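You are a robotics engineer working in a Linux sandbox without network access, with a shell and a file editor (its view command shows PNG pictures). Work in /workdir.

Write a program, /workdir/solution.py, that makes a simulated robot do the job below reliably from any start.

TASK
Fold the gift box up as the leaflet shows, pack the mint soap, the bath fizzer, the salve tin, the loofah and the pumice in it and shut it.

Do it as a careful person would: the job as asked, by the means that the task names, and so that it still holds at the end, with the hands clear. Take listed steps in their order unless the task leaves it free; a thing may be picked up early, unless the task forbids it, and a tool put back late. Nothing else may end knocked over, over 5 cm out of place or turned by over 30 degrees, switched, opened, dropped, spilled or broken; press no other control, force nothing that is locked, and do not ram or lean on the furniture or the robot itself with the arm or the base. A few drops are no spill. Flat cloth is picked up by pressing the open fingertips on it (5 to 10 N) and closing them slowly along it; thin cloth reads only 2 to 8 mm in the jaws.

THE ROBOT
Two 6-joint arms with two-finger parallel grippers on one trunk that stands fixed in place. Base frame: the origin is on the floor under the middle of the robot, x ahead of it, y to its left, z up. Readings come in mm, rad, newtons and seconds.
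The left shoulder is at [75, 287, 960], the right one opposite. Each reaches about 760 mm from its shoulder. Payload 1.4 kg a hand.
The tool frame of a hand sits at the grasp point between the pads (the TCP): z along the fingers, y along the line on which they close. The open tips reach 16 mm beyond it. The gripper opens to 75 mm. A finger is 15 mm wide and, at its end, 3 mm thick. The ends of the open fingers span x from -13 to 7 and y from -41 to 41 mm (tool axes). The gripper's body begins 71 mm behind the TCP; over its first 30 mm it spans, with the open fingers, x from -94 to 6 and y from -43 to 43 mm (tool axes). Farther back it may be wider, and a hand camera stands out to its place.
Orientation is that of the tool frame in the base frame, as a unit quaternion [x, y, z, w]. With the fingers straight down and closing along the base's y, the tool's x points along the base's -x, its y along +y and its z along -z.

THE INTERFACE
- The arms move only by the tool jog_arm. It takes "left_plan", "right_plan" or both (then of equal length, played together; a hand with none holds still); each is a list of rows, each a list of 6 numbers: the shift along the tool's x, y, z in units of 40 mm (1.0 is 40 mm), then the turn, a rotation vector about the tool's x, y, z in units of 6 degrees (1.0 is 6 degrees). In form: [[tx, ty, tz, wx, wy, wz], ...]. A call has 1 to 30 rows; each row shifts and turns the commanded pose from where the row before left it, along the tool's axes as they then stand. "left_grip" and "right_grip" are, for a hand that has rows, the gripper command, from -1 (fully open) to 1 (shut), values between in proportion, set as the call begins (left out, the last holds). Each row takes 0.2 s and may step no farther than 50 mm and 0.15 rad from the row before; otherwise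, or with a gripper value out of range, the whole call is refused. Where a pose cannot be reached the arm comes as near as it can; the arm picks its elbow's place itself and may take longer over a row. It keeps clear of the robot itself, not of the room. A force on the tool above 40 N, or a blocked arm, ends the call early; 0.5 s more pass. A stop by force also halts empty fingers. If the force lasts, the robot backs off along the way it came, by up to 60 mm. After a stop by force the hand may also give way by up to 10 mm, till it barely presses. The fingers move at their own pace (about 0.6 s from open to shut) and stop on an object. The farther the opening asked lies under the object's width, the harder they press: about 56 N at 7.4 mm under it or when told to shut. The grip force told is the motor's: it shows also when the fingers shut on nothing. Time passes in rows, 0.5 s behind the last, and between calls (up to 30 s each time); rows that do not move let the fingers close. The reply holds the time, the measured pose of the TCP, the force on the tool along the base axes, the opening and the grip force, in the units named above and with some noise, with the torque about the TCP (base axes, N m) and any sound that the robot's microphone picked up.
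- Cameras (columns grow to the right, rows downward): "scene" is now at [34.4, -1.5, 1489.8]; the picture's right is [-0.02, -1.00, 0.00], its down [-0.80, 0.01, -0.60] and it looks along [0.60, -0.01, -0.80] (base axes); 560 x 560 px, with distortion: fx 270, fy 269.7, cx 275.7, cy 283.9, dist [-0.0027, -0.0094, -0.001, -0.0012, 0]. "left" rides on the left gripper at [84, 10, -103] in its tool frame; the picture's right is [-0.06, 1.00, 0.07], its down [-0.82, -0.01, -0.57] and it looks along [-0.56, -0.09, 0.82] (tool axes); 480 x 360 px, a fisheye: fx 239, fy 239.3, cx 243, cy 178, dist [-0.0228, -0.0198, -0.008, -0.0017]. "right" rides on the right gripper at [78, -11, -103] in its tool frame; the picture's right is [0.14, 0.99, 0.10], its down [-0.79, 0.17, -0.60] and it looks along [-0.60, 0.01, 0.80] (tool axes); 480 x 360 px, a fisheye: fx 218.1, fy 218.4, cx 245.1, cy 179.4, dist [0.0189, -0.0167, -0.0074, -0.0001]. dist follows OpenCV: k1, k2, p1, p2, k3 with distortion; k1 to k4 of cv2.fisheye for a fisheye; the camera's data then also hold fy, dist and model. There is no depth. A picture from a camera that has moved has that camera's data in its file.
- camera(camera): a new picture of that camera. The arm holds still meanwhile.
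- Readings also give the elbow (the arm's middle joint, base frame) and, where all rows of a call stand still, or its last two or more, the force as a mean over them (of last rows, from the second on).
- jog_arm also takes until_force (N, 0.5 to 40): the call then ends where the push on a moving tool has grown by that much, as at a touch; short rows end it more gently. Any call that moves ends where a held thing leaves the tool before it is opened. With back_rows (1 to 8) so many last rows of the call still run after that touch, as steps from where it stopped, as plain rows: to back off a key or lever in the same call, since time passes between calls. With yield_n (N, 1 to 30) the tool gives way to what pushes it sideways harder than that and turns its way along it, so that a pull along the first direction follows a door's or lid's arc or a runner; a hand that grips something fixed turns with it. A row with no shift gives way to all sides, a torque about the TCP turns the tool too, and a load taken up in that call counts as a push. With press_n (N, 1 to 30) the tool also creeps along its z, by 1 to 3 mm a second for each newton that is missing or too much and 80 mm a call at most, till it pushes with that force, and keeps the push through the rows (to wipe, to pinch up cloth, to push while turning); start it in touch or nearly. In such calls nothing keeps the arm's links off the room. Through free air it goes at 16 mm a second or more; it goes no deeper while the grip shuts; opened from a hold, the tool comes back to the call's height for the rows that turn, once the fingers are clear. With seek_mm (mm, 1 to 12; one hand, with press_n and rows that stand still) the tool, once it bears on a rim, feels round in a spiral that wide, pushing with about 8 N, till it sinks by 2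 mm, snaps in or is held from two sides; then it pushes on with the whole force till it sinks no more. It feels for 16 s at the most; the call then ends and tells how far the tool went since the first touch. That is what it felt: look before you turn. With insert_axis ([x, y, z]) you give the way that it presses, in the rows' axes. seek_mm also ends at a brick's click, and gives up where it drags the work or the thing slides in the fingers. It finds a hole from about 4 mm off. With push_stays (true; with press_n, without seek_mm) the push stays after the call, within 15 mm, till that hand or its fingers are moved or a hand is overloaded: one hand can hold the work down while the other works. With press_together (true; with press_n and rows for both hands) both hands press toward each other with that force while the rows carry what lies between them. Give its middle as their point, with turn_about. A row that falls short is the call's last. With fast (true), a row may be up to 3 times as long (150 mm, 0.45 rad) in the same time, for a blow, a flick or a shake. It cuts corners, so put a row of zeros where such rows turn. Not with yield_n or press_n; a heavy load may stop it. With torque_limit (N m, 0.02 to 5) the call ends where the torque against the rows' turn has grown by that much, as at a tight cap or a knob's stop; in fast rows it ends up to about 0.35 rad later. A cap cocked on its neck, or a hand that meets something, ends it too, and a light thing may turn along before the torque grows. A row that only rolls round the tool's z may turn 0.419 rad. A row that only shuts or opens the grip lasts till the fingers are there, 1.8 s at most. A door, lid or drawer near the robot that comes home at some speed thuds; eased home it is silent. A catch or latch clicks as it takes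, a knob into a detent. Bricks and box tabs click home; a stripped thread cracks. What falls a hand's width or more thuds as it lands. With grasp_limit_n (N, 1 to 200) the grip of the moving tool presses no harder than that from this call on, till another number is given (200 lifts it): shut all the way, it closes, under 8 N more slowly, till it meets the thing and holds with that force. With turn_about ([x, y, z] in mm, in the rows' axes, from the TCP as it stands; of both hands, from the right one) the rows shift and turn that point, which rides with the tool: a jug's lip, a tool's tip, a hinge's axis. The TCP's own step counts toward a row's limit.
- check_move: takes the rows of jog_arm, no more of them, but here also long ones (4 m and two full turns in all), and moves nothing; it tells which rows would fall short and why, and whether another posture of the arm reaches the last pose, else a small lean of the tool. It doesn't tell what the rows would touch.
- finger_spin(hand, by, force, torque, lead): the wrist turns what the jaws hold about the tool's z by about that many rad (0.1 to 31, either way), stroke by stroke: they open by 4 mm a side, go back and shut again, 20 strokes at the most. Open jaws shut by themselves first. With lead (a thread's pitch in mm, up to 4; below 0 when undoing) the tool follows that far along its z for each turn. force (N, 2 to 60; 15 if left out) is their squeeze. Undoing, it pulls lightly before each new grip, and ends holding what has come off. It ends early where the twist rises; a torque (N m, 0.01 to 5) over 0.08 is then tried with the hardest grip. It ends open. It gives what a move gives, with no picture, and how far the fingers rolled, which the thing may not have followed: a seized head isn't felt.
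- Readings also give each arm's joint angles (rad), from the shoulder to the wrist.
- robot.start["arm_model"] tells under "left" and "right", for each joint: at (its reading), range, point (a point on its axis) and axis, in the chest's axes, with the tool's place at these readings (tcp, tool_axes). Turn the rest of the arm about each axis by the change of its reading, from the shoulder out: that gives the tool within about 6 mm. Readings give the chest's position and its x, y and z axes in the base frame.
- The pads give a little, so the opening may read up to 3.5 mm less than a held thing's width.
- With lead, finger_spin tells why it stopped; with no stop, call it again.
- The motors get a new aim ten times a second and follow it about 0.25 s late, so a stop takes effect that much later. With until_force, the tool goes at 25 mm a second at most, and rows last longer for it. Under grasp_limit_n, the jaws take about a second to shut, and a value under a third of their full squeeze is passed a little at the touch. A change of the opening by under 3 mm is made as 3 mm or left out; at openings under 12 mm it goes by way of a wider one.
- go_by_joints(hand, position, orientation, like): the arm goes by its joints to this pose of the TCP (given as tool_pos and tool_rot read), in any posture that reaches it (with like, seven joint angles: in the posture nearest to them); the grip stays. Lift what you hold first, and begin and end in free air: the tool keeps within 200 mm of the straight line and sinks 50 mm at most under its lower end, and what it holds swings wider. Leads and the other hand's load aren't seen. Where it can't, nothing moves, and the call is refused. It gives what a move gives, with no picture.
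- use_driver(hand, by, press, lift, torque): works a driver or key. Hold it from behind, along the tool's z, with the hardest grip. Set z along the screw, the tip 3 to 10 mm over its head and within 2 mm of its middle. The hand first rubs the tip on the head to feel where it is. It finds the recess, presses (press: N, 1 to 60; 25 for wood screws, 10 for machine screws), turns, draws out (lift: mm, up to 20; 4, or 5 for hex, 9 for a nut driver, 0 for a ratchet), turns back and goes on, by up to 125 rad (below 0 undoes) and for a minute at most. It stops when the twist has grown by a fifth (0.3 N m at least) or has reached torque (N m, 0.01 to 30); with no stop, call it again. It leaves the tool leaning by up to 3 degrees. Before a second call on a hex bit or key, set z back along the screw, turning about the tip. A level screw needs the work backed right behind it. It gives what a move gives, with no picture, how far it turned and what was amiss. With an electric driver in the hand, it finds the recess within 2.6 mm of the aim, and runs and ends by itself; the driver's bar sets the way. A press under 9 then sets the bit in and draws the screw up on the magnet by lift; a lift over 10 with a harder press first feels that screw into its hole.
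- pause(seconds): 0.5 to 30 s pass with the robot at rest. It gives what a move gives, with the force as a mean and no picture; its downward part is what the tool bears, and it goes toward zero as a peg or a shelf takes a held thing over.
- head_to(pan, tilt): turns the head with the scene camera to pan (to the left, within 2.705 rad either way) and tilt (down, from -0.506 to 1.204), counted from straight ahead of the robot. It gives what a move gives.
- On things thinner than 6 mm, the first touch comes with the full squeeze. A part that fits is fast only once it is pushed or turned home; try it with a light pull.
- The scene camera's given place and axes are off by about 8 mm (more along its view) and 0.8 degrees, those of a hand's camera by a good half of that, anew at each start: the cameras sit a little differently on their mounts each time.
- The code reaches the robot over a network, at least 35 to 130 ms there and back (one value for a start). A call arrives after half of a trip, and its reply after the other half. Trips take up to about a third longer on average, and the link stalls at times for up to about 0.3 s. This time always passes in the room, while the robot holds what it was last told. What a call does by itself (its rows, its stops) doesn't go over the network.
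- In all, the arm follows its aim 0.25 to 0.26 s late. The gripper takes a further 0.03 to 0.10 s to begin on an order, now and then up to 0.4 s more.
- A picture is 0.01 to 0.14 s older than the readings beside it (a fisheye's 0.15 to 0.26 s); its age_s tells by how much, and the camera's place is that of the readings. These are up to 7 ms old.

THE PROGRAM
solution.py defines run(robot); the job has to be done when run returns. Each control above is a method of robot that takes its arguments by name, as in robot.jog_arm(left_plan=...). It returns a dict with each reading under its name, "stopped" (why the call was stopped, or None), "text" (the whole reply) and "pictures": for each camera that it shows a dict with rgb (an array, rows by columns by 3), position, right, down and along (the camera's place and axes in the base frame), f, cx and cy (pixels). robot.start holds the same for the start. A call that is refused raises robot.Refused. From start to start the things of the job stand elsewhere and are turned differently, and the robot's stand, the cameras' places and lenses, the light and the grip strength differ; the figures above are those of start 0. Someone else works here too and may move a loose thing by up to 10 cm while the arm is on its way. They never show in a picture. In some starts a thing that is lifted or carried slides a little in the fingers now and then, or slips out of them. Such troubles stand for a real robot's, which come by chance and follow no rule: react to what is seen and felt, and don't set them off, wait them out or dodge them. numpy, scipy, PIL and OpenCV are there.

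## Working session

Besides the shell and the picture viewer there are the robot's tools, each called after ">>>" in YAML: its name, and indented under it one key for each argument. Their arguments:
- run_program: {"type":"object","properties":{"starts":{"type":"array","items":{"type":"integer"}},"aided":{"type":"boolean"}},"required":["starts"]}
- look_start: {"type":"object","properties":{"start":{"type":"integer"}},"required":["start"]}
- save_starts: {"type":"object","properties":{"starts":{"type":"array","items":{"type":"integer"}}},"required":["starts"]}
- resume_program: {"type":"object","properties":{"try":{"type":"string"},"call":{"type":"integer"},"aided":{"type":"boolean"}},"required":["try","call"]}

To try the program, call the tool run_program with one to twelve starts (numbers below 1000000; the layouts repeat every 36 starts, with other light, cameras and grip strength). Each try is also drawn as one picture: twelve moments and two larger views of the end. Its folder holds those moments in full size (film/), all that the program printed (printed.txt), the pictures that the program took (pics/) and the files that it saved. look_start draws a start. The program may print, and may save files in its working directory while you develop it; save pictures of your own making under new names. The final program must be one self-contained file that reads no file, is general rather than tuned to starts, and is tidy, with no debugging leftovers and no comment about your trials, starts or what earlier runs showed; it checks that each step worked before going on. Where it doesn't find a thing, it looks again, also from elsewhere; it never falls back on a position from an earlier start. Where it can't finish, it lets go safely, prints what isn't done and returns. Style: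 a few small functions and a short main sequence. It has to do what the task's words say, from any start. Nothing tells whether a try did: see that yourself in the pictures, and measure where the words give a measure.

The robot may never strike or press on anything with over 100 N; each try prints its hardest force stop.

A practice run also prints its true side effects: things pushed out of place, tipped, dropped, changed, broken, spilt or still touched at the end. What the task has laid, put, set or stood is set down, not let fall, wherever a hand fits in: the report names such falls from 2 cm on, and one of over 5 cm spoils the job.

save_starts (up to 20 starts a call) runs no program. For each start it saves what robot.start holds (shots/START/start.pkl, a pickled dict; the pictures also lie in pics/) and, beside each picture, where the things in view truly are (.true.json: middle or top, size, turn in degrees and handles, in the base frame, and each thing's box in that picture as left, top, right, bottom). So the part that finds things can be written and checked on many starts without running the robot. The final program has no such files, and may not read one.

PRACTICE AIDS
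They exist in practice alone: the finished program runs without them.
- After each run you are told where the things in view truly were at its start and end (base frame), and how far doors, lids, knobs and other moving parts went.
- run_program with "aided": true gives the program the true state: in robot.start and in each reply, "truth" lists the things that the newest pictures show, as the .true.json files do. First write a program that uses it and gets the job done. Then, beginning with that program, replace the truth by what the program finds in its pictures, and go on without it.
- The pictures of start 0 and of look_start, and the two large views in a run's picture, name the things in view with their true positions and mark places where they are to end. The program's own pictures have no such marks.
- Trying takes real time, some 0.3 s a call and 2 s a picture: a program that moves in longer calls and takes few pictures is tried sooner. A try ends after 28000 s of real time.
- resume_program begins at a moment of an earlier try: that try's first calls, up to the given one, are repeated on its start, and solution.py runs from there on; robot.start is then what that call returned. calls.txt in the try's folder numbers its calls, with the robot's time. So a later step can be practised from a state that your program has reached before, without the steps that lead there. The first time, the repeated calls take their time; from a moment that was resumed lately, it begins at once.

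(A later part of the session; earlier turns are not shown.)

View /tmp/a.png

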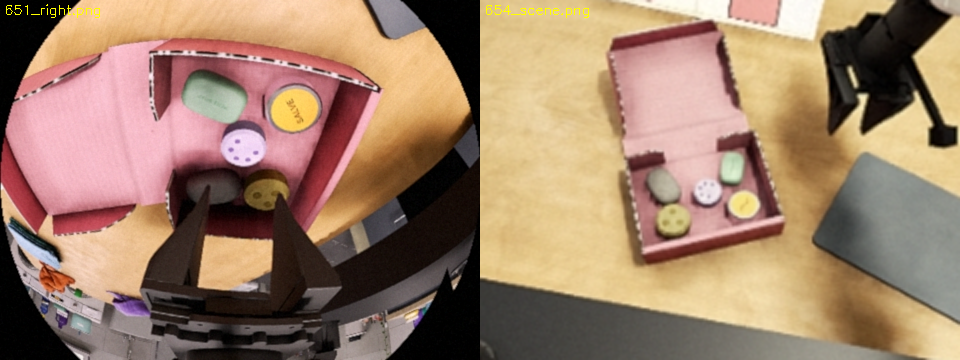

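```bash
cd /workdir && ls dev && wc -l dev/*.py && cat dev/rig.py dev/dbg.py
```

```text
F
L
P
cal0.py
cal1.py
dbg.py
dv.py
e1.py
e10.py
e11.py
e12.py
e13.py
e14.py
e2.py
e3.py
e4.py
e5.py
e6.py
e7.py
e8.py
e9.py
ex.py
feas.py
fit0.py
geo.py
kin.py
lib0.py
mk.py
mont.py
off.py
outline.py
rig.py
tips.py
vis.py
vis_old.py
   42 dev/cal0.py
   40 dev/cal1.py
   72 dev/dbg.py
   26 dev/dv.py
   22 dev/e1.py
   15 dev/e10.py
   11 dev/e11.py
   34 dev/e12.py
   21 dev/e13.py
    5 dev/e14.py
   16 dev/e2.py
   18 dev/e3.py
   30 dev/e4.py
   24 dev/e5.py
   72 dev/e6.py
   21 dev/e7.py
   32 dev/e8.py
   27 dev/e9.py
  159 dev/ex.py
   13 dev/feas.py
   34 dev/fit0.py
   29 dev/geo.py
  103 dev/kin.py
   77 dev/lib0.py
    7 dev/mk.py
   15 dev/mont.py
   17 dev/off.py
   38 dev/outline.py
  186 dev/rig.py
   29 dev/tips.py
  305 dev/vis.py
  188 dev/vis_old.py
 1728 total


TIP = vec(0, 0, 16)
OPEN, SHUT = 75.0, 0.0


def hand_turn(yaw=0.0, ahead=0.0, aside=0.0):
    """A tool orientation: fingers down, then leant ahead and to the left, then turned about the vertical."""
    return turn("z", yaw) @ turn("x", aside) @ turn("y", -ahead) @ DOWN


class Aim:
    """Where a point of the tool is to be, how the tool is turned there and the force it is to push with."""

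    def __init__(self, place, R, force=(0, 0, 0), point=TIP):
        self.place, self.R, self.force, self.point = vec(*place), R, vec(*force), vec(*point)

    def within(self, R, p):
        return Aim(R @ self.place + p, R @ self.R, R @ self.force, self.point)

    def shifted(self, *shift):
        return Aim(self.place + shift, self.R, self.force, self.point)

    def toward(self, other, share):
        place = self.place + self.R @ (other.point - self.point)
        swing = Rot.from_rotvec(share * Rot.from_matrix(other.R @ self.R.T).as_rotvec()).as_matrix()
        return Aim(place + share * (other.place - place), swing @ self.R,
                   self.force + share * (other.force - self.force), other.point)


class Rig:
    """The robot, moved by true places and forces."""

    def __init__(self, robot):
        self.robot, self.reading, self.belief = robot, robot.start, Belief()
        self.command, self.aim = {}, {}
        self.trim = {hand: np.zeros(6) for hand in SIDE}
        self.heard, self.astray = "", set()
        for hand in SIDE:
            self.take_over(hand)

    def read_pose(self, hand):
        return vec(*self.reading[hand + "_tool_pos"]), Rot.from_quat(self.reading[hand + "_tool_rot"]).as_matrix()

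    def joints(self, hand):
        return joints_for(hand, *self.read_pose(hand))

    def opening(self, hand):
        return self.reading[hand + "_gripper_width"]

    def take_over(self, hand):
        """Go on from where the arm stands."""
        push = -vec(*self.reading[hand + "_ft_force"])
        loaded = np.linalg.norm(push) > 6
        self.command[hand] = self.felt_command(hand) if loaded else self.read_pose(hand)
        self.aim[hand] = Aim(*self.belief.tool(hand, self.joints(hand)), push * loaded, (0, 0, 0))

    def felt_command(self, hand):
        """The pose that the motors are pulling toward, going by their torques."""
        q, load = self.joints(hand), np.r_[self.reading[hand + "_ft_force"], 1000 * vec(*self.reading[hand + "_wrist_torque"])]
        return pose_for(hand, q - jacobian(hand, q).T @ load / STIFFNESS)

    def where(self, hand, point=None):
        """The true place of a point of the tool in the box's frame."""
        (p, R), (box_R, box_p) = self.belief.tool(hand, self.joints(hand)), self.belief.box()
        return box_R.T @ (p + R @ (self.aim[hand].point if point is None else vec(*point)) - box_p)

    def joints_at(self, hand, aim):
        p = aim.place - aim.R @ aim.point - self.belief.get(hand + " foot")
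        return joints_for(hand, p, aim.R) - self.belief.joint_error(hand)

    def eased(self, hand, aim):
        """The aim with its orientation changed as little as the arm needs to get there."""
        def turned(x):
            return cv2.Rodrigues(x)[0] @ aim.R

        def faults(x):
            q = self.joints_at(hand, Aim(aim.place, turned(x), point=aim.point))
            left = np.r_[margins(hand, aim.place - turned(x) @ aim.point, turned(x)), 118 - abs(np.degrees(q[5]))]
            return np.r_[x * vec(3, 3, 2), np.minimum(left - 7, 0)]

        if not faults(np.zeros(3)).any():
            return aim
        return Aim(aim.place, turned(least_squares(faults, np.zeros(3), x_scale=0.2, max_nfev=60).x), aim.force, aim.point)

    def command_for(self, hand, aim):
        """The pose to command so that the soft arm, held at the aim, pushes with its force."""
        q = self.joints_at(hand, aim)
        if aim.force.any():
            q = q + jacobian(hand, q, aim.point)[:3].T @ aim.force / STIFFNESS
        return pose_for(hand, np.clip(q + self.trim[hand], JOINT_RANGE[:, 0] + 0.03, JOINT_RANGE[:, 1] - 0.03))

    def row_to(self, hand, aim):
        (p, R), (to_p, to_R) = self.command[hand], self.command_for(hand, aim)
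        shift, swing = R.T @ (to_p - p), Rot.from_matrix(R.T @ to_R).as_rotvec()
        shift, swing = shift / max(1, np.linalg.norm(shift) / 48), swing / max(1, np.linalg.norm(swing) / 0.148)
        self.command[hand] = (p + R @ shift, R @ Rot.from_rotvec(swing).as_matrix())
        return np.r_[shift / 40, np.degrees(swing) / 6].tolist()

    def row_count(self, hand, aim, speed):
        (p, R), (to_p, to_R) = self.command[hand], self.command_for(hand, aim)
        return max(np.linalg.norm(to_p - p) / (0.2 * speed), Rot.from_matrix(R.T @ to_R).magnitude() / 0.12)

    def move(self, paths, speed=150, grip=None, frame=None, **options):
        """Lead the hands through their aims (in the box's frame), in step; tells whether nothing stopped them."""
        frame = frame or self.belief.box()
        plans = {hand: [] for hand in paths}
        for aims in zip(*paths.values()):
            goals = {hand: self.eased(hand, aim.within(*frame)) for hand, aim in zip(paths, aims)}
            count = int(max(self.row_count(hand, goal, speed) for hand, goal in goals.items())) + 1
            for hand, goal in goals.items():
                plans[hand] += [self.row_to(hand, self.aim[hand].toward(goal, (k + 1) / count)) for k in range(count)]
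                self.aim[hand] = goal
        for hand, opening in (grip or {}).items():
            options[hand + "_grip"] = float(np.clip(1 - 2 * opening / OPEN, -1, 1))
        for first in range(0, len(next(iter(plans.values()))), 30):
            part = {hand + "_plan": rows[first:first + 30] for hand, rows in plans.items()}
            self.reading = self.robot.jog_arm(**part, **options)
            short = [hand for hand in SIDE if hand + " hand out of reach" in self.reading["text"]]
            if short or self.reading["stopped"]:
                for hand in SIDE if self.reading["stopped"] else short:
                    self.take_over(hand)
                    self.astray.add(hand)
                return False
        return True

    def go(self, hand, *aims, grip=None, **options):
        return self.move({hand: aims}, grip=None if grip is None else {hand: grip}, **options)

    def travel(self, hand, aim, frame=None, **options):
        """Go to an aim through free air, turning the wrist the way that its joints allow."""
        start, goal = self.aim[hand], self.eased(hand, aim.within(*(frame or self.belief.box())))
        q, to_q = (joints_for(hand, a.place - a.R @ a.point, a.R) for a in (start, goal))
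        shares = np.linspace(0, 1, int(np.abs(to_q - q).max() / 0.5) + 2)[1:-1]
        way = [Aim(start.toward(goal, k).place, pose_for(hand, q + k * (to_q - q))[1], point=goal.point) for k in shares]
        return self.go(hand, *way, goal, frame=BASE, **options)

    def park(self, hand):
        if np.linalg.norm(self.aim[hand].place - PARK[hand].place) > 5:
            self.travel(hand, PARK[hand], BASE, speed=220)

    def stay(self, hand, **options):
        return self.go(hand, self.aim[hand], frame=BASE, **options)

    def grip(self, hand, opening, limit=200):
        """Set the fingers and wait for them."""
        self.reading = self.robot.jog_arm(**{hand + "_plan": [[0.0] * 6], hand + "_grip": 1 - 2 * opening / OPEN},
                                          grasp_limit_n=limit)

    def resync(self, hand):
        """After a stop, in free air: make sure that the robot's commanded pose is the one on record."""
        if hand in self.astray:
            self.astray.discard(hand)
            p, R = self.command[hand]
            self.reading = self.robot.go_by_joints(hand=hand, position=p.tolist(), orientation=Rot.from_matrix(R).as_quat().tolist(),
                                                   like=self.reading[hand + "_joint angles"])

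    def settle(self, hand, within=1.5, keep=False):
        """Work off what friction and loads leave between a hand and its aim; with keep, later moves allow for it too."""
        self.resync(hand)
        for _ in range(5):
            goal, q = self.joints_at(hand, self.aim[hand]), self.joints(hand)
            if np.linalg.norm(pose_for(hand, goal)[0] - pose_for(hand, q)[0]) < within:
                break
            self.trim[hand] = np.clip(self.trim[hand] + 0.8 * (goal - q), -0.1, 0.1)
            self.stay(hand)
        self.trim[hand] *= keep

    def picture(self, camera):
        self.reading = self.robot.pause(seconds=0.5)
        picture = self.robot.camera(camera=camera)["pictures"][camera]
        if camera not in SIDE:
            return View(camera, picture)
        self.belief.reset(camera + " play", 0, PLAY)
        return View(camera, picture, self.read_pose(camera))

    def look(self, camera, enough=0.5):
        """Bring the belief up to date with a new picture; tells whether the box was recognised in it."""
        view = self.picture(camera)
        if camera in SIDE and self.opening(camera) > 70:
            self.belief.see_fingers(view, self.opening(camera))
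        return self.belief.see_box(view, enough) >= enough


BASE = (np.eye(3), np.zeros(3))
PARK = {"left": Aim((250, 560, 940), DOWN), "right": Aim((280, -480, 940), DOWN)}


import pickle, copy, base64, time
np.set_printoptions(precision=1,suppress=True,linewidth=200)
SHORT={'front wall':'front','wall top':'top','inner wall':'inner','back wall':'back','lid flap':'flap','left lid wing':'left wing','right lid wing':'right wing'}
ABBR=lambda k:''.join(w[0] for w in k.split()) if ' ' in k else k
class Spy:
    def __init__(s,robot): s.r=robot; s.Refused=robot.Refused; s.T={}; s.cur={}; s.n=0; s.snd=[]; s.start=s.note(robot.start)
    def note(s,r):
        s.cur={t['name']:t for t in r.get('truth',[])}; s.T.update(s.cur)
        for k,v in r.items():
            if 'out of reach' in k or (k=='stopped' and v): say('  !!',s.n,k,v)
            if 'sound' in k or 'hear' in k: say('  ~~',s.n,k,v)
        return r
    def __getattr__(s,k):
        def f(**kw):
            r=getattr(s.r,k)(**kw); s.n+=1; return s.note(r)
        return f
LOG=[]; DES=[15]; LAST={}
def say(*a):
    with open('log.txt','a') as f: print(*a,file=f)
def tfolds(T):
    return {SHORT.get(k[9:],k[9:]):t['now'] for k,t in T.items() if 'now' in t}
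def tbox(rig):
    b=rig.robot.cur.get('gift box')
    if not b: return ''
    R,p=rig.belief.box(); d=np.round(R.T@(vec(*b['centre'])-p-vec(0,0,1.5))).astype(int)
    return f"{d} {((b['yaw']+90-rig.belief.get('box')[3]+180)%360-180) if 'yaw' in b else 99:.1f}"+(f" tilt{b['tilt']}" if b.get('tilt') else '')
def newbox(rig):
    t=tbox(rig); o=LAST.get('box'); LAST['box']=t or o; return '' if t==o else t
def sh(rig,h=None,tag=''):
    R,p=rig.belief.box(); o=[]
    for h in ([h] if h else SIDE):
        o+=[h[0],np.round(R.T@(rig.aim[h].place-p)).astype(int),np.round(rig.where(h)).astype(int),'F',np.round(R.T@rig.reading[h+'_ft_force']).astype(int),f'w{rig.opening(h):.0f}','L',np.round(np.degrees(np.arcsin((R.T@rig.belief.tool(h,rig.joints(h))[1])[:2,2]))).astype(int)]
    o+=[f'DESYNC{h[0]}{d:.0f}' for h in SIDE for d in [np.linalg.norm(rig.felt_command(h)[0]-rig.command[h][0])] if d>DES[0]]
    g=gap(*[arm_balls(h,*rig.read_pose(h)) for h in SIDE]); o+=[f'gap{g:.0f}'] if g<25 else []
    say(rig.robot.n,tag,*o,'|',newbox(rig),' '.join(f'{ABBR(k)}={v:.1f}' if abs(v)<10 else f'{ABBR(k)}={v:.0f}' for k,v in sorted(tfolds(rig.robot.cur).items()) if abs(v-LAST.get(k,0))>.7)); LAST.update({k:v for k,v in tfolds(rig.robot.cur).items() if abs(v-LAST.get(k,0))>.7})
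_see=Belief.see_box; _pic=Rig.picture; _move=Rig.move
RIG=[]; VERB=[1]
def picture(rig,cam):
    v=_pic(rig,cam); LOG.append(dict(n=rig.robot.n,name=cam,pic=v.lens,tool=rig.read_pose(cam) if cam in SIDE else None,before=(rig.belief.mean.copy(),rig.belief.cov.copy()),truth=dict(rig.robot.cur),q={h:rig.joints(h) for h in SIDE},w={h:rig.opening(h) for h in SIDE})); return v
def see_box(b,view,*a,**k):
    LOG[-1]['before']=(b.mean.copy(),b.cov.copy()); t=time.process_time()
    r=_see(b,view,*a,**k); LOG[-1]['after']=b.mean.copy(); tf=tfolds(RIG[0].robot.cur)
    say(RIG[0].robot.n,'see',view.name,f'#{len(LOG)-1} {r:.2f} {time.process_time()-t:.1f}s',b.get('box'),'err',tbox(RIG[0]),' '.join(f"{ABBR(k)}={v:.0f}"+(f"/{tf[k]:.0f}" if k in tf else '') for k,v in b.folds().items() if abs(v)>1 or abs(tf.get(k,0))>2))
    return r
def move(rig,paths,*a,**k):
    r=_move(rig,paths,*a,**k)
    if VERB[0]: sh(rig,list(paths)[0] if len(paths)==1 else None)
    return r
Belief.see_box=see_box; Rig.picture=picture; Rig.move=move
MARKS={}
def mark(rig,name):
    rig.reading=rig.robot.pause(seconds=0.5)
    MARKS[name]=copy.deepcopy(dict({k:v for k,v in rig.__dict__.items() if k not in('robot','reading','belief','aim')},n=rig.robot.n,T=rig.robot.T,belief=rig.belief.__dict__,aim={h:a.__dict__ for h,a in rig.aim.items()}))
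    say('== mark',name,rig.robot.n,f"t={rig.reading['time_s']:.0f}")
def begin(robot):
    rig=Rig(Spy(robot)); RIG[:]=[rig]
    if RESUME:
        m=pickle.loads(base64.b64decode(RESUME)); rig.robot.n=m.pop('n'); rig.robot.T=m.pop('T'); rig.belief.__dict__.update(m.pop('belief')); rig.aim={h:Aim(**a) for h,a in m.pop('aim').items()}; rig.__dict__.update(m)
    return rig
def run(robot):
    rig=begin(robot)
    try: main(rig)
    finally:
        pickle.dump(LOG,open('log.pkl','wb')); pickle.dump(MARKS,open('marks.pkl','wb'))
def cheat(rig,off=(1.5,-2.3,-0.55)):
    b=rig.robot.cur['gift box']; x=rig.belief.get('box'); R,p=rig.belief.box()
    c=vec(*b['centre'])-R@vec(off[0],off[1],0)
    rig.belief.mean[rig.belief.at['box']]=[c[0],c[1],x[2],b['yaw']+90-off[2]]
def wait(rig,s,h=None):
    rig.reading=rig.robot.pause(seconds=s); sh(rig,h,f'wait{s}')
```

```bash
cd /workdir && cat dev/ex.py dev/e13.py dev/mk.py
```

```text
O=hand_turn
def sync(rig,cam='scene'):
    v=rig.picture(cam); cheat(rig)
    for k,a in tfolds(rig.robot.T).items(): rig.belief.reset(k,a,0)
def crease(rig,hand,name,hinge,out,width,flip=1,press=24,lean=53,first=18):
    out=vec(*out,0); axis=np.cross(out,(0,0,1))
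    R0=np.array([np.cross(flip*out,(0,0,-1)),flip*out,(0,0,-1)]).T
    def at(tilt,opening=OPEN,force=0,lift=0,share=0):
        p=vec(0,-flip*(opening/2+3),16); d=vec(0,flip*share,0); R=turn(axis,tilt)@R0
        return Aim(foot+(0,0,lift)+R@d,R,(0,0,-force),p+d)
    for k in range(5):
        th=sum(tfolds(rig.robot.T)[n] for n in name.split('+')); say('stroke',k,th)
        if th>78: break
        foot=vec(*hinge,CARD)+out*(width+5-OPEN-3 if th<25 else -6)
        rig.go(hand,at(-2.3,lift=90),grip=OPEN); sync(rig,hand)
        if th<25:
            rig.go(hand,at(-2.3,lift=6)); rig.settle(hand,1.5)
            rig.go(hand,at(-2.3),at(-2.3,force=press,share=12 if th<6 else 0),speed=60)
            rig.go(hand,at(-2.3,70,press,share=12 if th<6 else 0),grip=58 if th<6 else 0,grasp_limit_n=17 if th<6 else 10)
            tilt=first if th<6 else 40
            rig.go(hand,at(tilt,66 if th<6 else 56,press))
            rig.go(hand,at(tilt,OPEN,5),at(tilt),at(0,lift=30),grip=OPEN)
        else:
            rig.go(hand,at(0,lift=30),grip=60)
            rig.go(hand,at(-15,60,lift=22))
            rig.go(hand,at(-25,30,lift=17),at(-25,3,lift=3),at(-25,3,3,lift=3),grip=0,grasp_limit_n=30)
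            if not lean: rig.grip(hand,0,30); rig.go(hand,at(0,3,lift=3)); return
            rig.go(hand,at(0,3,5),at(lean,3,6))
            wait(rig,3,hand)
            rig.go(hand,at(0,3,3),at(0,3))
            rig.go(hand,at(0,3,lift=1),grip=30)
            rig.go(hand,at(0,3,lift=70))
def drag(rig,hand,x,y,heading,press=12):
    A=lambda w,F=0:Aim((0,0,w),O(0,8),(0,0,-F))
    rig.go(hand,A(80),grip=OPEN); rig.go(hand,A(3),A(3,press))
    to=(turn('z',heading),vec(x,y,rig.belief.get('box')[2]))
    rig.go(hand,A(3,press),frame=to,speed=60)
    rig.take_over(hand) if 0 else None
    rig.go(hand,A(3),A(90),frame=to); sync(rig,hand); say(rig.belief.get('box'))

def leant(rig,hand,aims): return aims
def hold(rig,hand,u,v,press=16,R=None):
    s=SIDE[hand]; R=O(-10*s,10,-35*s) if R is None else R
    rig.go(hand,*leant(rig,hand,[Aim((u,v,100),R),Aim((u,v,20),R),Aim((u,v,3),R),Aim((u,v,3),R,(0,0,-press))]),grip=0)
def ease(rig,hand):
    a=rig.aim[hand]; rig.go(hand,Aim(a.place,a.R),Aim(a.place+(0,0,100),a.R),frame=BASE)
def away(rig,hand):
    s=SIDE[hand]; rig.go(hand,*leant(rig,hand,[Aim((0,200*s,120),O(0,5,-20*s))]))
def ear(rig,hand,s,e,now=0,top=165):
    yaw=0 if e>0 else 30*s if now<25 else -120*s
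    if e<0 and now<25: top=100
    def P(a,lift=0):
        c,n=np.cos(np.radians(a)),np.sin(np.radians(a)); r=np.interp(a,(45,120),(43,38))
        b=np.radians(max(a,0)); push=vec(-e*np.sin(b),-s*np.cos(b),0)
        return Aim((e*(73.2+r*c),s*(100-r*n),np.interp(a,(45,100),(15,36))+lift),turn(np.cross(push,(0,0,1)),np.interp(a,(45,130),(22,5)))@O(yaw))
    rig.go(hand,P(now-30,65),P(now-30),grip=0); rig.go(hand,*[P(a) for a in np.linspace(now-10,top-10,6)],speed=80); wait(rig,3,hand)
    rig.go(hand,P(top*.66),P(top*.36),P(top*.36,60),speed=80)
def wall(s,u,a,lift=0,F=(0,0,0),r=11,ahead=8):
    T=turn('x',s*(a-90)); return Aim(vec(u,s*96.5,1.5+lift)+T@vec(0,0,r),T@O(0,ahead),F)
def vise(rig,hand,u,a=80):
    s=SIDE[hand]
    rig.go(hand,wall(s,u,a,r=90),wall(s,u,a),grip=36); rig.grip(hand,0)
def pitched(aim,u,deg,lift=0):
    T=turn('y',deg); p=vec(u,0,0); return aim.within(T,p-T@p+(0,0,lift))
def on(panel,aim,**folds): return aim.within(*panel_frames({k.replace('_',' '):v for k,v in folds.items()})[panel])
def wing(rig,hand,b,l1,ln):
    s=SIDE[hand]; n=hand+' wing'
    W=lambda b,l,a:on(n,Aim((238,s*122,1.5),turn('y',90)@O(-90*s,22),point=(0,0,0)),**{'back':b,'lid':l,n:a})
    def H(b,ln,lift=0,back=0,F=0):
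        c,sn=np.cos(np.radians(b)),np.sin(np.radians(b))
        return Aim((76.5+175*c+back,s*122,175*sn+lift),turn('y',-ln)@O(-90*s,22),(-F,0,0),point=(0,s*37.5,-10))
    rig.go(hand,H(b,ln,60,15),H(b,ln,0,15),grip=OPEN)
    rig.go(hand,H(b+5,ln,F=2),H((b+90)/2,ln/2,F=2),H(85,5,F=1.5),speed=100)
    rig.go(hand,W(92,5,0),grip=14); rig.grip(hand,0,30); sh(rig,hand)
    for part in ((30,60),(90,120),(140,160)): rig.go(hand,*[W(92,5+(l1-5)*min(1,a/120),a) for a in part])
    wait(rig,10,hand); rig.picture('scene'); sh(rig,hand)
    rig.go(hand,W(92,l1,125),W(92,5,95)); rig.grip(hand,14); rig.go(hand,W(75,0,95))
    rig.go(hand,W(70,0,95).within(np.eye(3),vec(0,s*10,70))); rig.picture('scene'); sh(rig,hand)
def stroke(rig,hand,hinge,out,width,th,flip=1,press=24,top=170):
    out=vec(*out,0); axis=np.cross(out,(0,0,1)); sin=lambda a:np.sin(np.radians(a))
    R0=np.array([np.cross(flip*out,(0,0,-1)),flip*out,(0,0,-1)]).T
    D=70-width*sin(90-th) if th<25 else 2 if th<55 else min(width+5,66-width*sin(90-th)); foot=vec(*hinge,CARD)-out*(D+3)
    def at(tilt,opening=OPEN,force=0,lift=0,share=0):
        p=vec(0,-flip*(opening/2+3),16); d=vec(0,flip*share,0); R=turn(axis,tilt)@R0
        return Aim(foot+(0,0,lift)+R@d,R,(0,0,-force),p+d)
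    sh0=12 if th<6 else 0; say('stroke',th,'D',round(D))
    VERB[0]=0; rig.go(hand,at(-2.3,lift=70),grip=OPEN); sync(rig,hand)
    rig.go(hand,at(-2.3,lift=6+width*sin(th))); rig.settle(hand,1.5)
    if 25<=th<55:
        rig.go(hand,at(-8,56,lift=7),grip=56); VERB[0]=1
        rig.go(hand,at(-15,30,lift=8),at(-15,3,lift=2),at(-15,3,3,lift=2),grip=0,grasp_limit_n=40); rig.grip(hand,0,40)
        rig.go(hand,at(0,3,5),at(50,3,6)); wait(rig,1,hand); VERB[0]=0
        rig.go(hand,at(0,3,3),at(0,3)); rig.grip(hand,30); VERB[0]=1
        rig.go(hand,at(0,3,lift=70)); return
    rig.go(hand,at(-2.3),at(-2.3,force=press,share=sh0),speed=60)
    if th<25:
        rig.go(hand,at(-2.3,70,press,share=sh0),grip=50,grasp_limit_n=17); VERB[0]=1
        rig.go(hand,at(30,56,press)); tilt=30; wait(rig,1,hand)
    else:
        tilt=35; o=lambda t,a:D*sin(a)/sin(a-t)+3; VERB[0]=1
        rig.go(hand,at(20,62,press),at(tilt,o(tilt,140),press,share=5),grip=o(tilt,140),grasp_limit_n=12)
        tilt=15; w=D-.72*width+3
        rig.go(hand,at(tilt,w,press,share=w),grip=w); wait(rig,10,hand)
    VERB[0]=0
    rig.go(hand,at(min(tilt+15,35),OPEN,8),grip=OPEN,speed=80); VERB[0]=1; rig.go(hand,at(0,OPEN,3),at(0),at(0,lift=70))
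def inverse(R,p): return R.T,-R.T@p
def carry(rig,x,y,h,u=10):
    hand='left'; B=rig.belief.box()
    G0=rig.eased(hand,wall(1,u,90,ahead=0,r=18).within(*B)).within(*inverse(*B)); G=lambda lift=0:G0.within(np.eye(3),vec(0,0,lift))
    rig.go(hand,G(80),grip=36); rig.go(hand,G()); rig.grip(hand,0)
    rig.go(hand,G(6)); z=rig.belief.get('box')[2]; rig.belief.mean[rig.belief.at['box']]=[x,y,z,h]
    rig.go(hand,G(6),G()); rig.grip(hand,30); rig.go(hand,G(80)); sync(rig,hand); say('carried',rig.belief.get('box'))
class Treat:
    def __init__(s,place,yaw,length,width): s.place,s.yaw,s.length,s.width=vec(*place),yaw,length,width
    def room(s,points):
        d=(points-s.place)@turn('z',s.yaw)
        return np.hypot(np.maximum(abs(d[...,0])-(s.length-s.width)/2,0),d[...,1])-s.width/2
def finger_points(aim,opening):
    z=np.arange(16,-60,-5.); t=np.interp(-z,(-16,8,28,48),(3,5.5,14,23))
    pts=np.concatenate([np.c_[x+0*z,s*(opening/2+t),z] for x in (6,z-21) for s in (1,-1)])
    return (pts-aim.point)@aim.R.T+aim.place
def clearance(points,others,top):
    low=points[points[:,2]<top]
    return min([o.room(low).min() for o in others]+[20])
def plan_transfer(rig,t,others,packed,spot):
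    B=rig.belief.box(); best=(-1e9,); rnd=t.length-t.width<6
    for hand in SIDE:
        for lean in (0,12,24,35):
            picks=[]
            for yaw in (range(0,360,20) if rnd else (t.yaw,t.yaw+180)):
                a=Aim(t.place+(0,0,13),O(yaw,lean),point=(0,0,6))
                picks.append((min(slack(hand,a.place-a.R@a.point,a.R)-8,slack(hand,a.place-a.R@a.point+(0,0,65),a.R)-8,6)+min(clearance(finger_points(a,t.width+22),others,t.place[2]+26),4),a))
            ps,pick=max(picks,key=lambda p:p[0])
            for yaw in range(0,360,10):
                goal=spot(yaw); a=Aim(goal.place+(0,0,13),O(yaw,lean),point=(0,0,6)); b=a.within(*B)
                pts=finger_points(a,t.width+8); low=pts[pts[:,2]<54]
                c=min(clearance(pts,packed,28),(70-abs(low[:,0]-1.5)).min(),(95-abs(low[:,1])).min(),8)
                sc=ps+min(slack(hand,b.place-b.R@b.point,b.R)-8,slack(hand,b.place-b.R@b.point+(0,0,65),b.R)-8,6)+c-lean*.05-2*(hand=='left')
                if sc>best[0]: best=(sc,hand,pick,a,goal,lean,c,ps)
    return best
def pack(rig):
    T=rig.robot.T; items={}
    for n in ('pumice','mint soap','loofah','salve tin','bath fizzer'):
        t=T[n]; sz=t.get('size',[52,52,23]); items[n]=Treat((*t['centre'][:2],rig.belief.get('box')[2]+9),t.get('yaw',0),sz[0],sz[1])
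    packed=[]
    for n,(su,sv) in zip(list(items),((1,1),(1,-1),(-1,1),(-1,-1),(0,0))):
        t=items.pop(n)
        def spot(yaw):
            e=abs(turn('z',yaw)[:2,0])*(t.length-t.width)/2+t.width/2
            if su: return Treat((7+su*(57-e[0]),sv*(76-e[1]),CARD),yaw,t.length,t.width)
            g=np.array([(u,v,CARD) for u in range(-26,40,3) for v in range(-30,31,3)],float)
            return Treat(g[np.argmax(np.min([p.room(g) for p in packed],0))],yaw,t.length,t.width)
        sc,hand,pick,put,goal,lean,c,ps=plan_transfer(rig,t,list(items.values()),packed,spot)
        say(n,hand,'score',round(sc,1),'lean',lean,'clear',round(c,1),'pick',round(ps,1),'goal',goal.place,goal.yaw,'room',min([p.room(goal.place) for p in packed]+[99])-t.width/2)
        up=lambda a,h:a.within(np.eye(3),vec(0,0,h)); VERB[0]=0
        rig.park('left' if hand=='right' else 'right'); rig.travel(hand,up(pick,65),BASE,grip=t.width+22); rig.go(hand,up(pick,28),frame=BASE); rig.settle(hand); rig.go(hand,pick,frame=BASE); rig.grip(hand,0,10); sh(rig,hand)
        rig.go(hand,up(pick,58),frame=BASE); rig.travel(hand,up(put,64)); rig.go(hand,up(put,28)); rig.settle(hand); rig.go(hand,put,speed=80); sh(rig,hand)
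        rig.grip(hand,t.width+8); rig.go(hand,up(put,75)); rig.picture(hand); packed.append(goal); B=rig.belief.box(); VERB[0]=1
        say('   ->',tbox(rig),[(k[:4],np.round(B[0].T@(vec(*v['centre'])-B[1])),v.get('tilt')) for k,v in rig.robot.cur.items() if k in('pumice','mint soap','loofah','salve tin','bath fizzer') and k not in items])
def main(rig):
    h='left'; DES[0]=80
    b0=tfolds(rig.robot.T)['back']
    V=lambda r=0,v=0:Aim((-73,-66+v,36+r),O(90,42))
    def P(b,l,lean=10,off=0,F=0,D=0,r=250,lift=0):
        R,t=panel_frames({'back':b,'lid':l})['lid']; Rh=O(-10-l*.4,lean,-8)
        if b+l-90<lean: return Aim(R@vec(270,20,0)+t+(off,0,lift),Rh,(-F,0,-D),(6,0,-2))
        return Aim(R@vec(r,20,0)+t+(off,0,lift),Rh,R@vec(0,0,F)-(0,0,D),(3,0,16))
    if STAGE=='set':
        VERB[0]=0; rig.go('right',V(70),V(),grip=36); rig.grip('right',0,25)
        rig.go(h,P(b0,0,off=15,lift=70),P(b0,0,off=15),grip=0)
        rig.go(h,*[P(b,0,F=3) for b in np.linspace(b0+5,60,3)],speed=80); VERB[0]=1
        rig.go(h,P(75,0,F=2),P(90,0,F=1.5),P(90,12,F=1.5),speed=80)
        for l in (30,42,50): rig.go(h,P(88,l,F=1,D=.5),speed=60)
        wait(rig,5); rig.picture('right'); sh(rig,h)
        mark(rig,'half')
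    rig.grip('right',20); sh(rig); rig.go('right',V(35,-35),V(50,-120)); sh(rig,h); rig.picture('right')
    for l in (60,70,78,84):
        rig.go(h,P(89,l,F=1,D=1),speed=60)
    rig.go(h,P(90,90,D=5)); rig.picture('right'); sh(rig,h); rig.go(h,P(90,90,D=15)); wait(rig,3,h)
    rig.go(h,P(90,90)); rig.go(h,P(90,90,lift=80)); wait(rig,3,h); rig.picture('right'); sh(rig,h)
import sys,pickle,base64,glob,os
exp=sys.argv[1]; res='None'; st='None'
if len(sys.argv)>2:
    run=glob.glob(f'/workdir/runs/{int(sys.argv[2].split("_")[0]):03d}_start{sys.argv[2].split("_")[1] if "_" in sys.argv[2] else "*"}')[0]; m=pickle.load(open(run+'/marks.pkl','rb'))[sys.argv[3]]
    res=repr(base64.b64encode(pickle.dumps(m))); st=repr(sys.argv[3]); print(os.path.basename(run),'call',m['n'])
parts=[p for p in ('kin','vis','find','rig','job','dbg','ex') if os.path.exists(f'/workdir/dev/{p}.py')]
open('/workdir/solution.py','w').write(''.join(open(f'/workdir/dev/{p}.py').read() for p in parts)+f'RESUME={res}\nSTAGE={st}\n'+open(f'/workdir/dev/{exp}.py').read())
```

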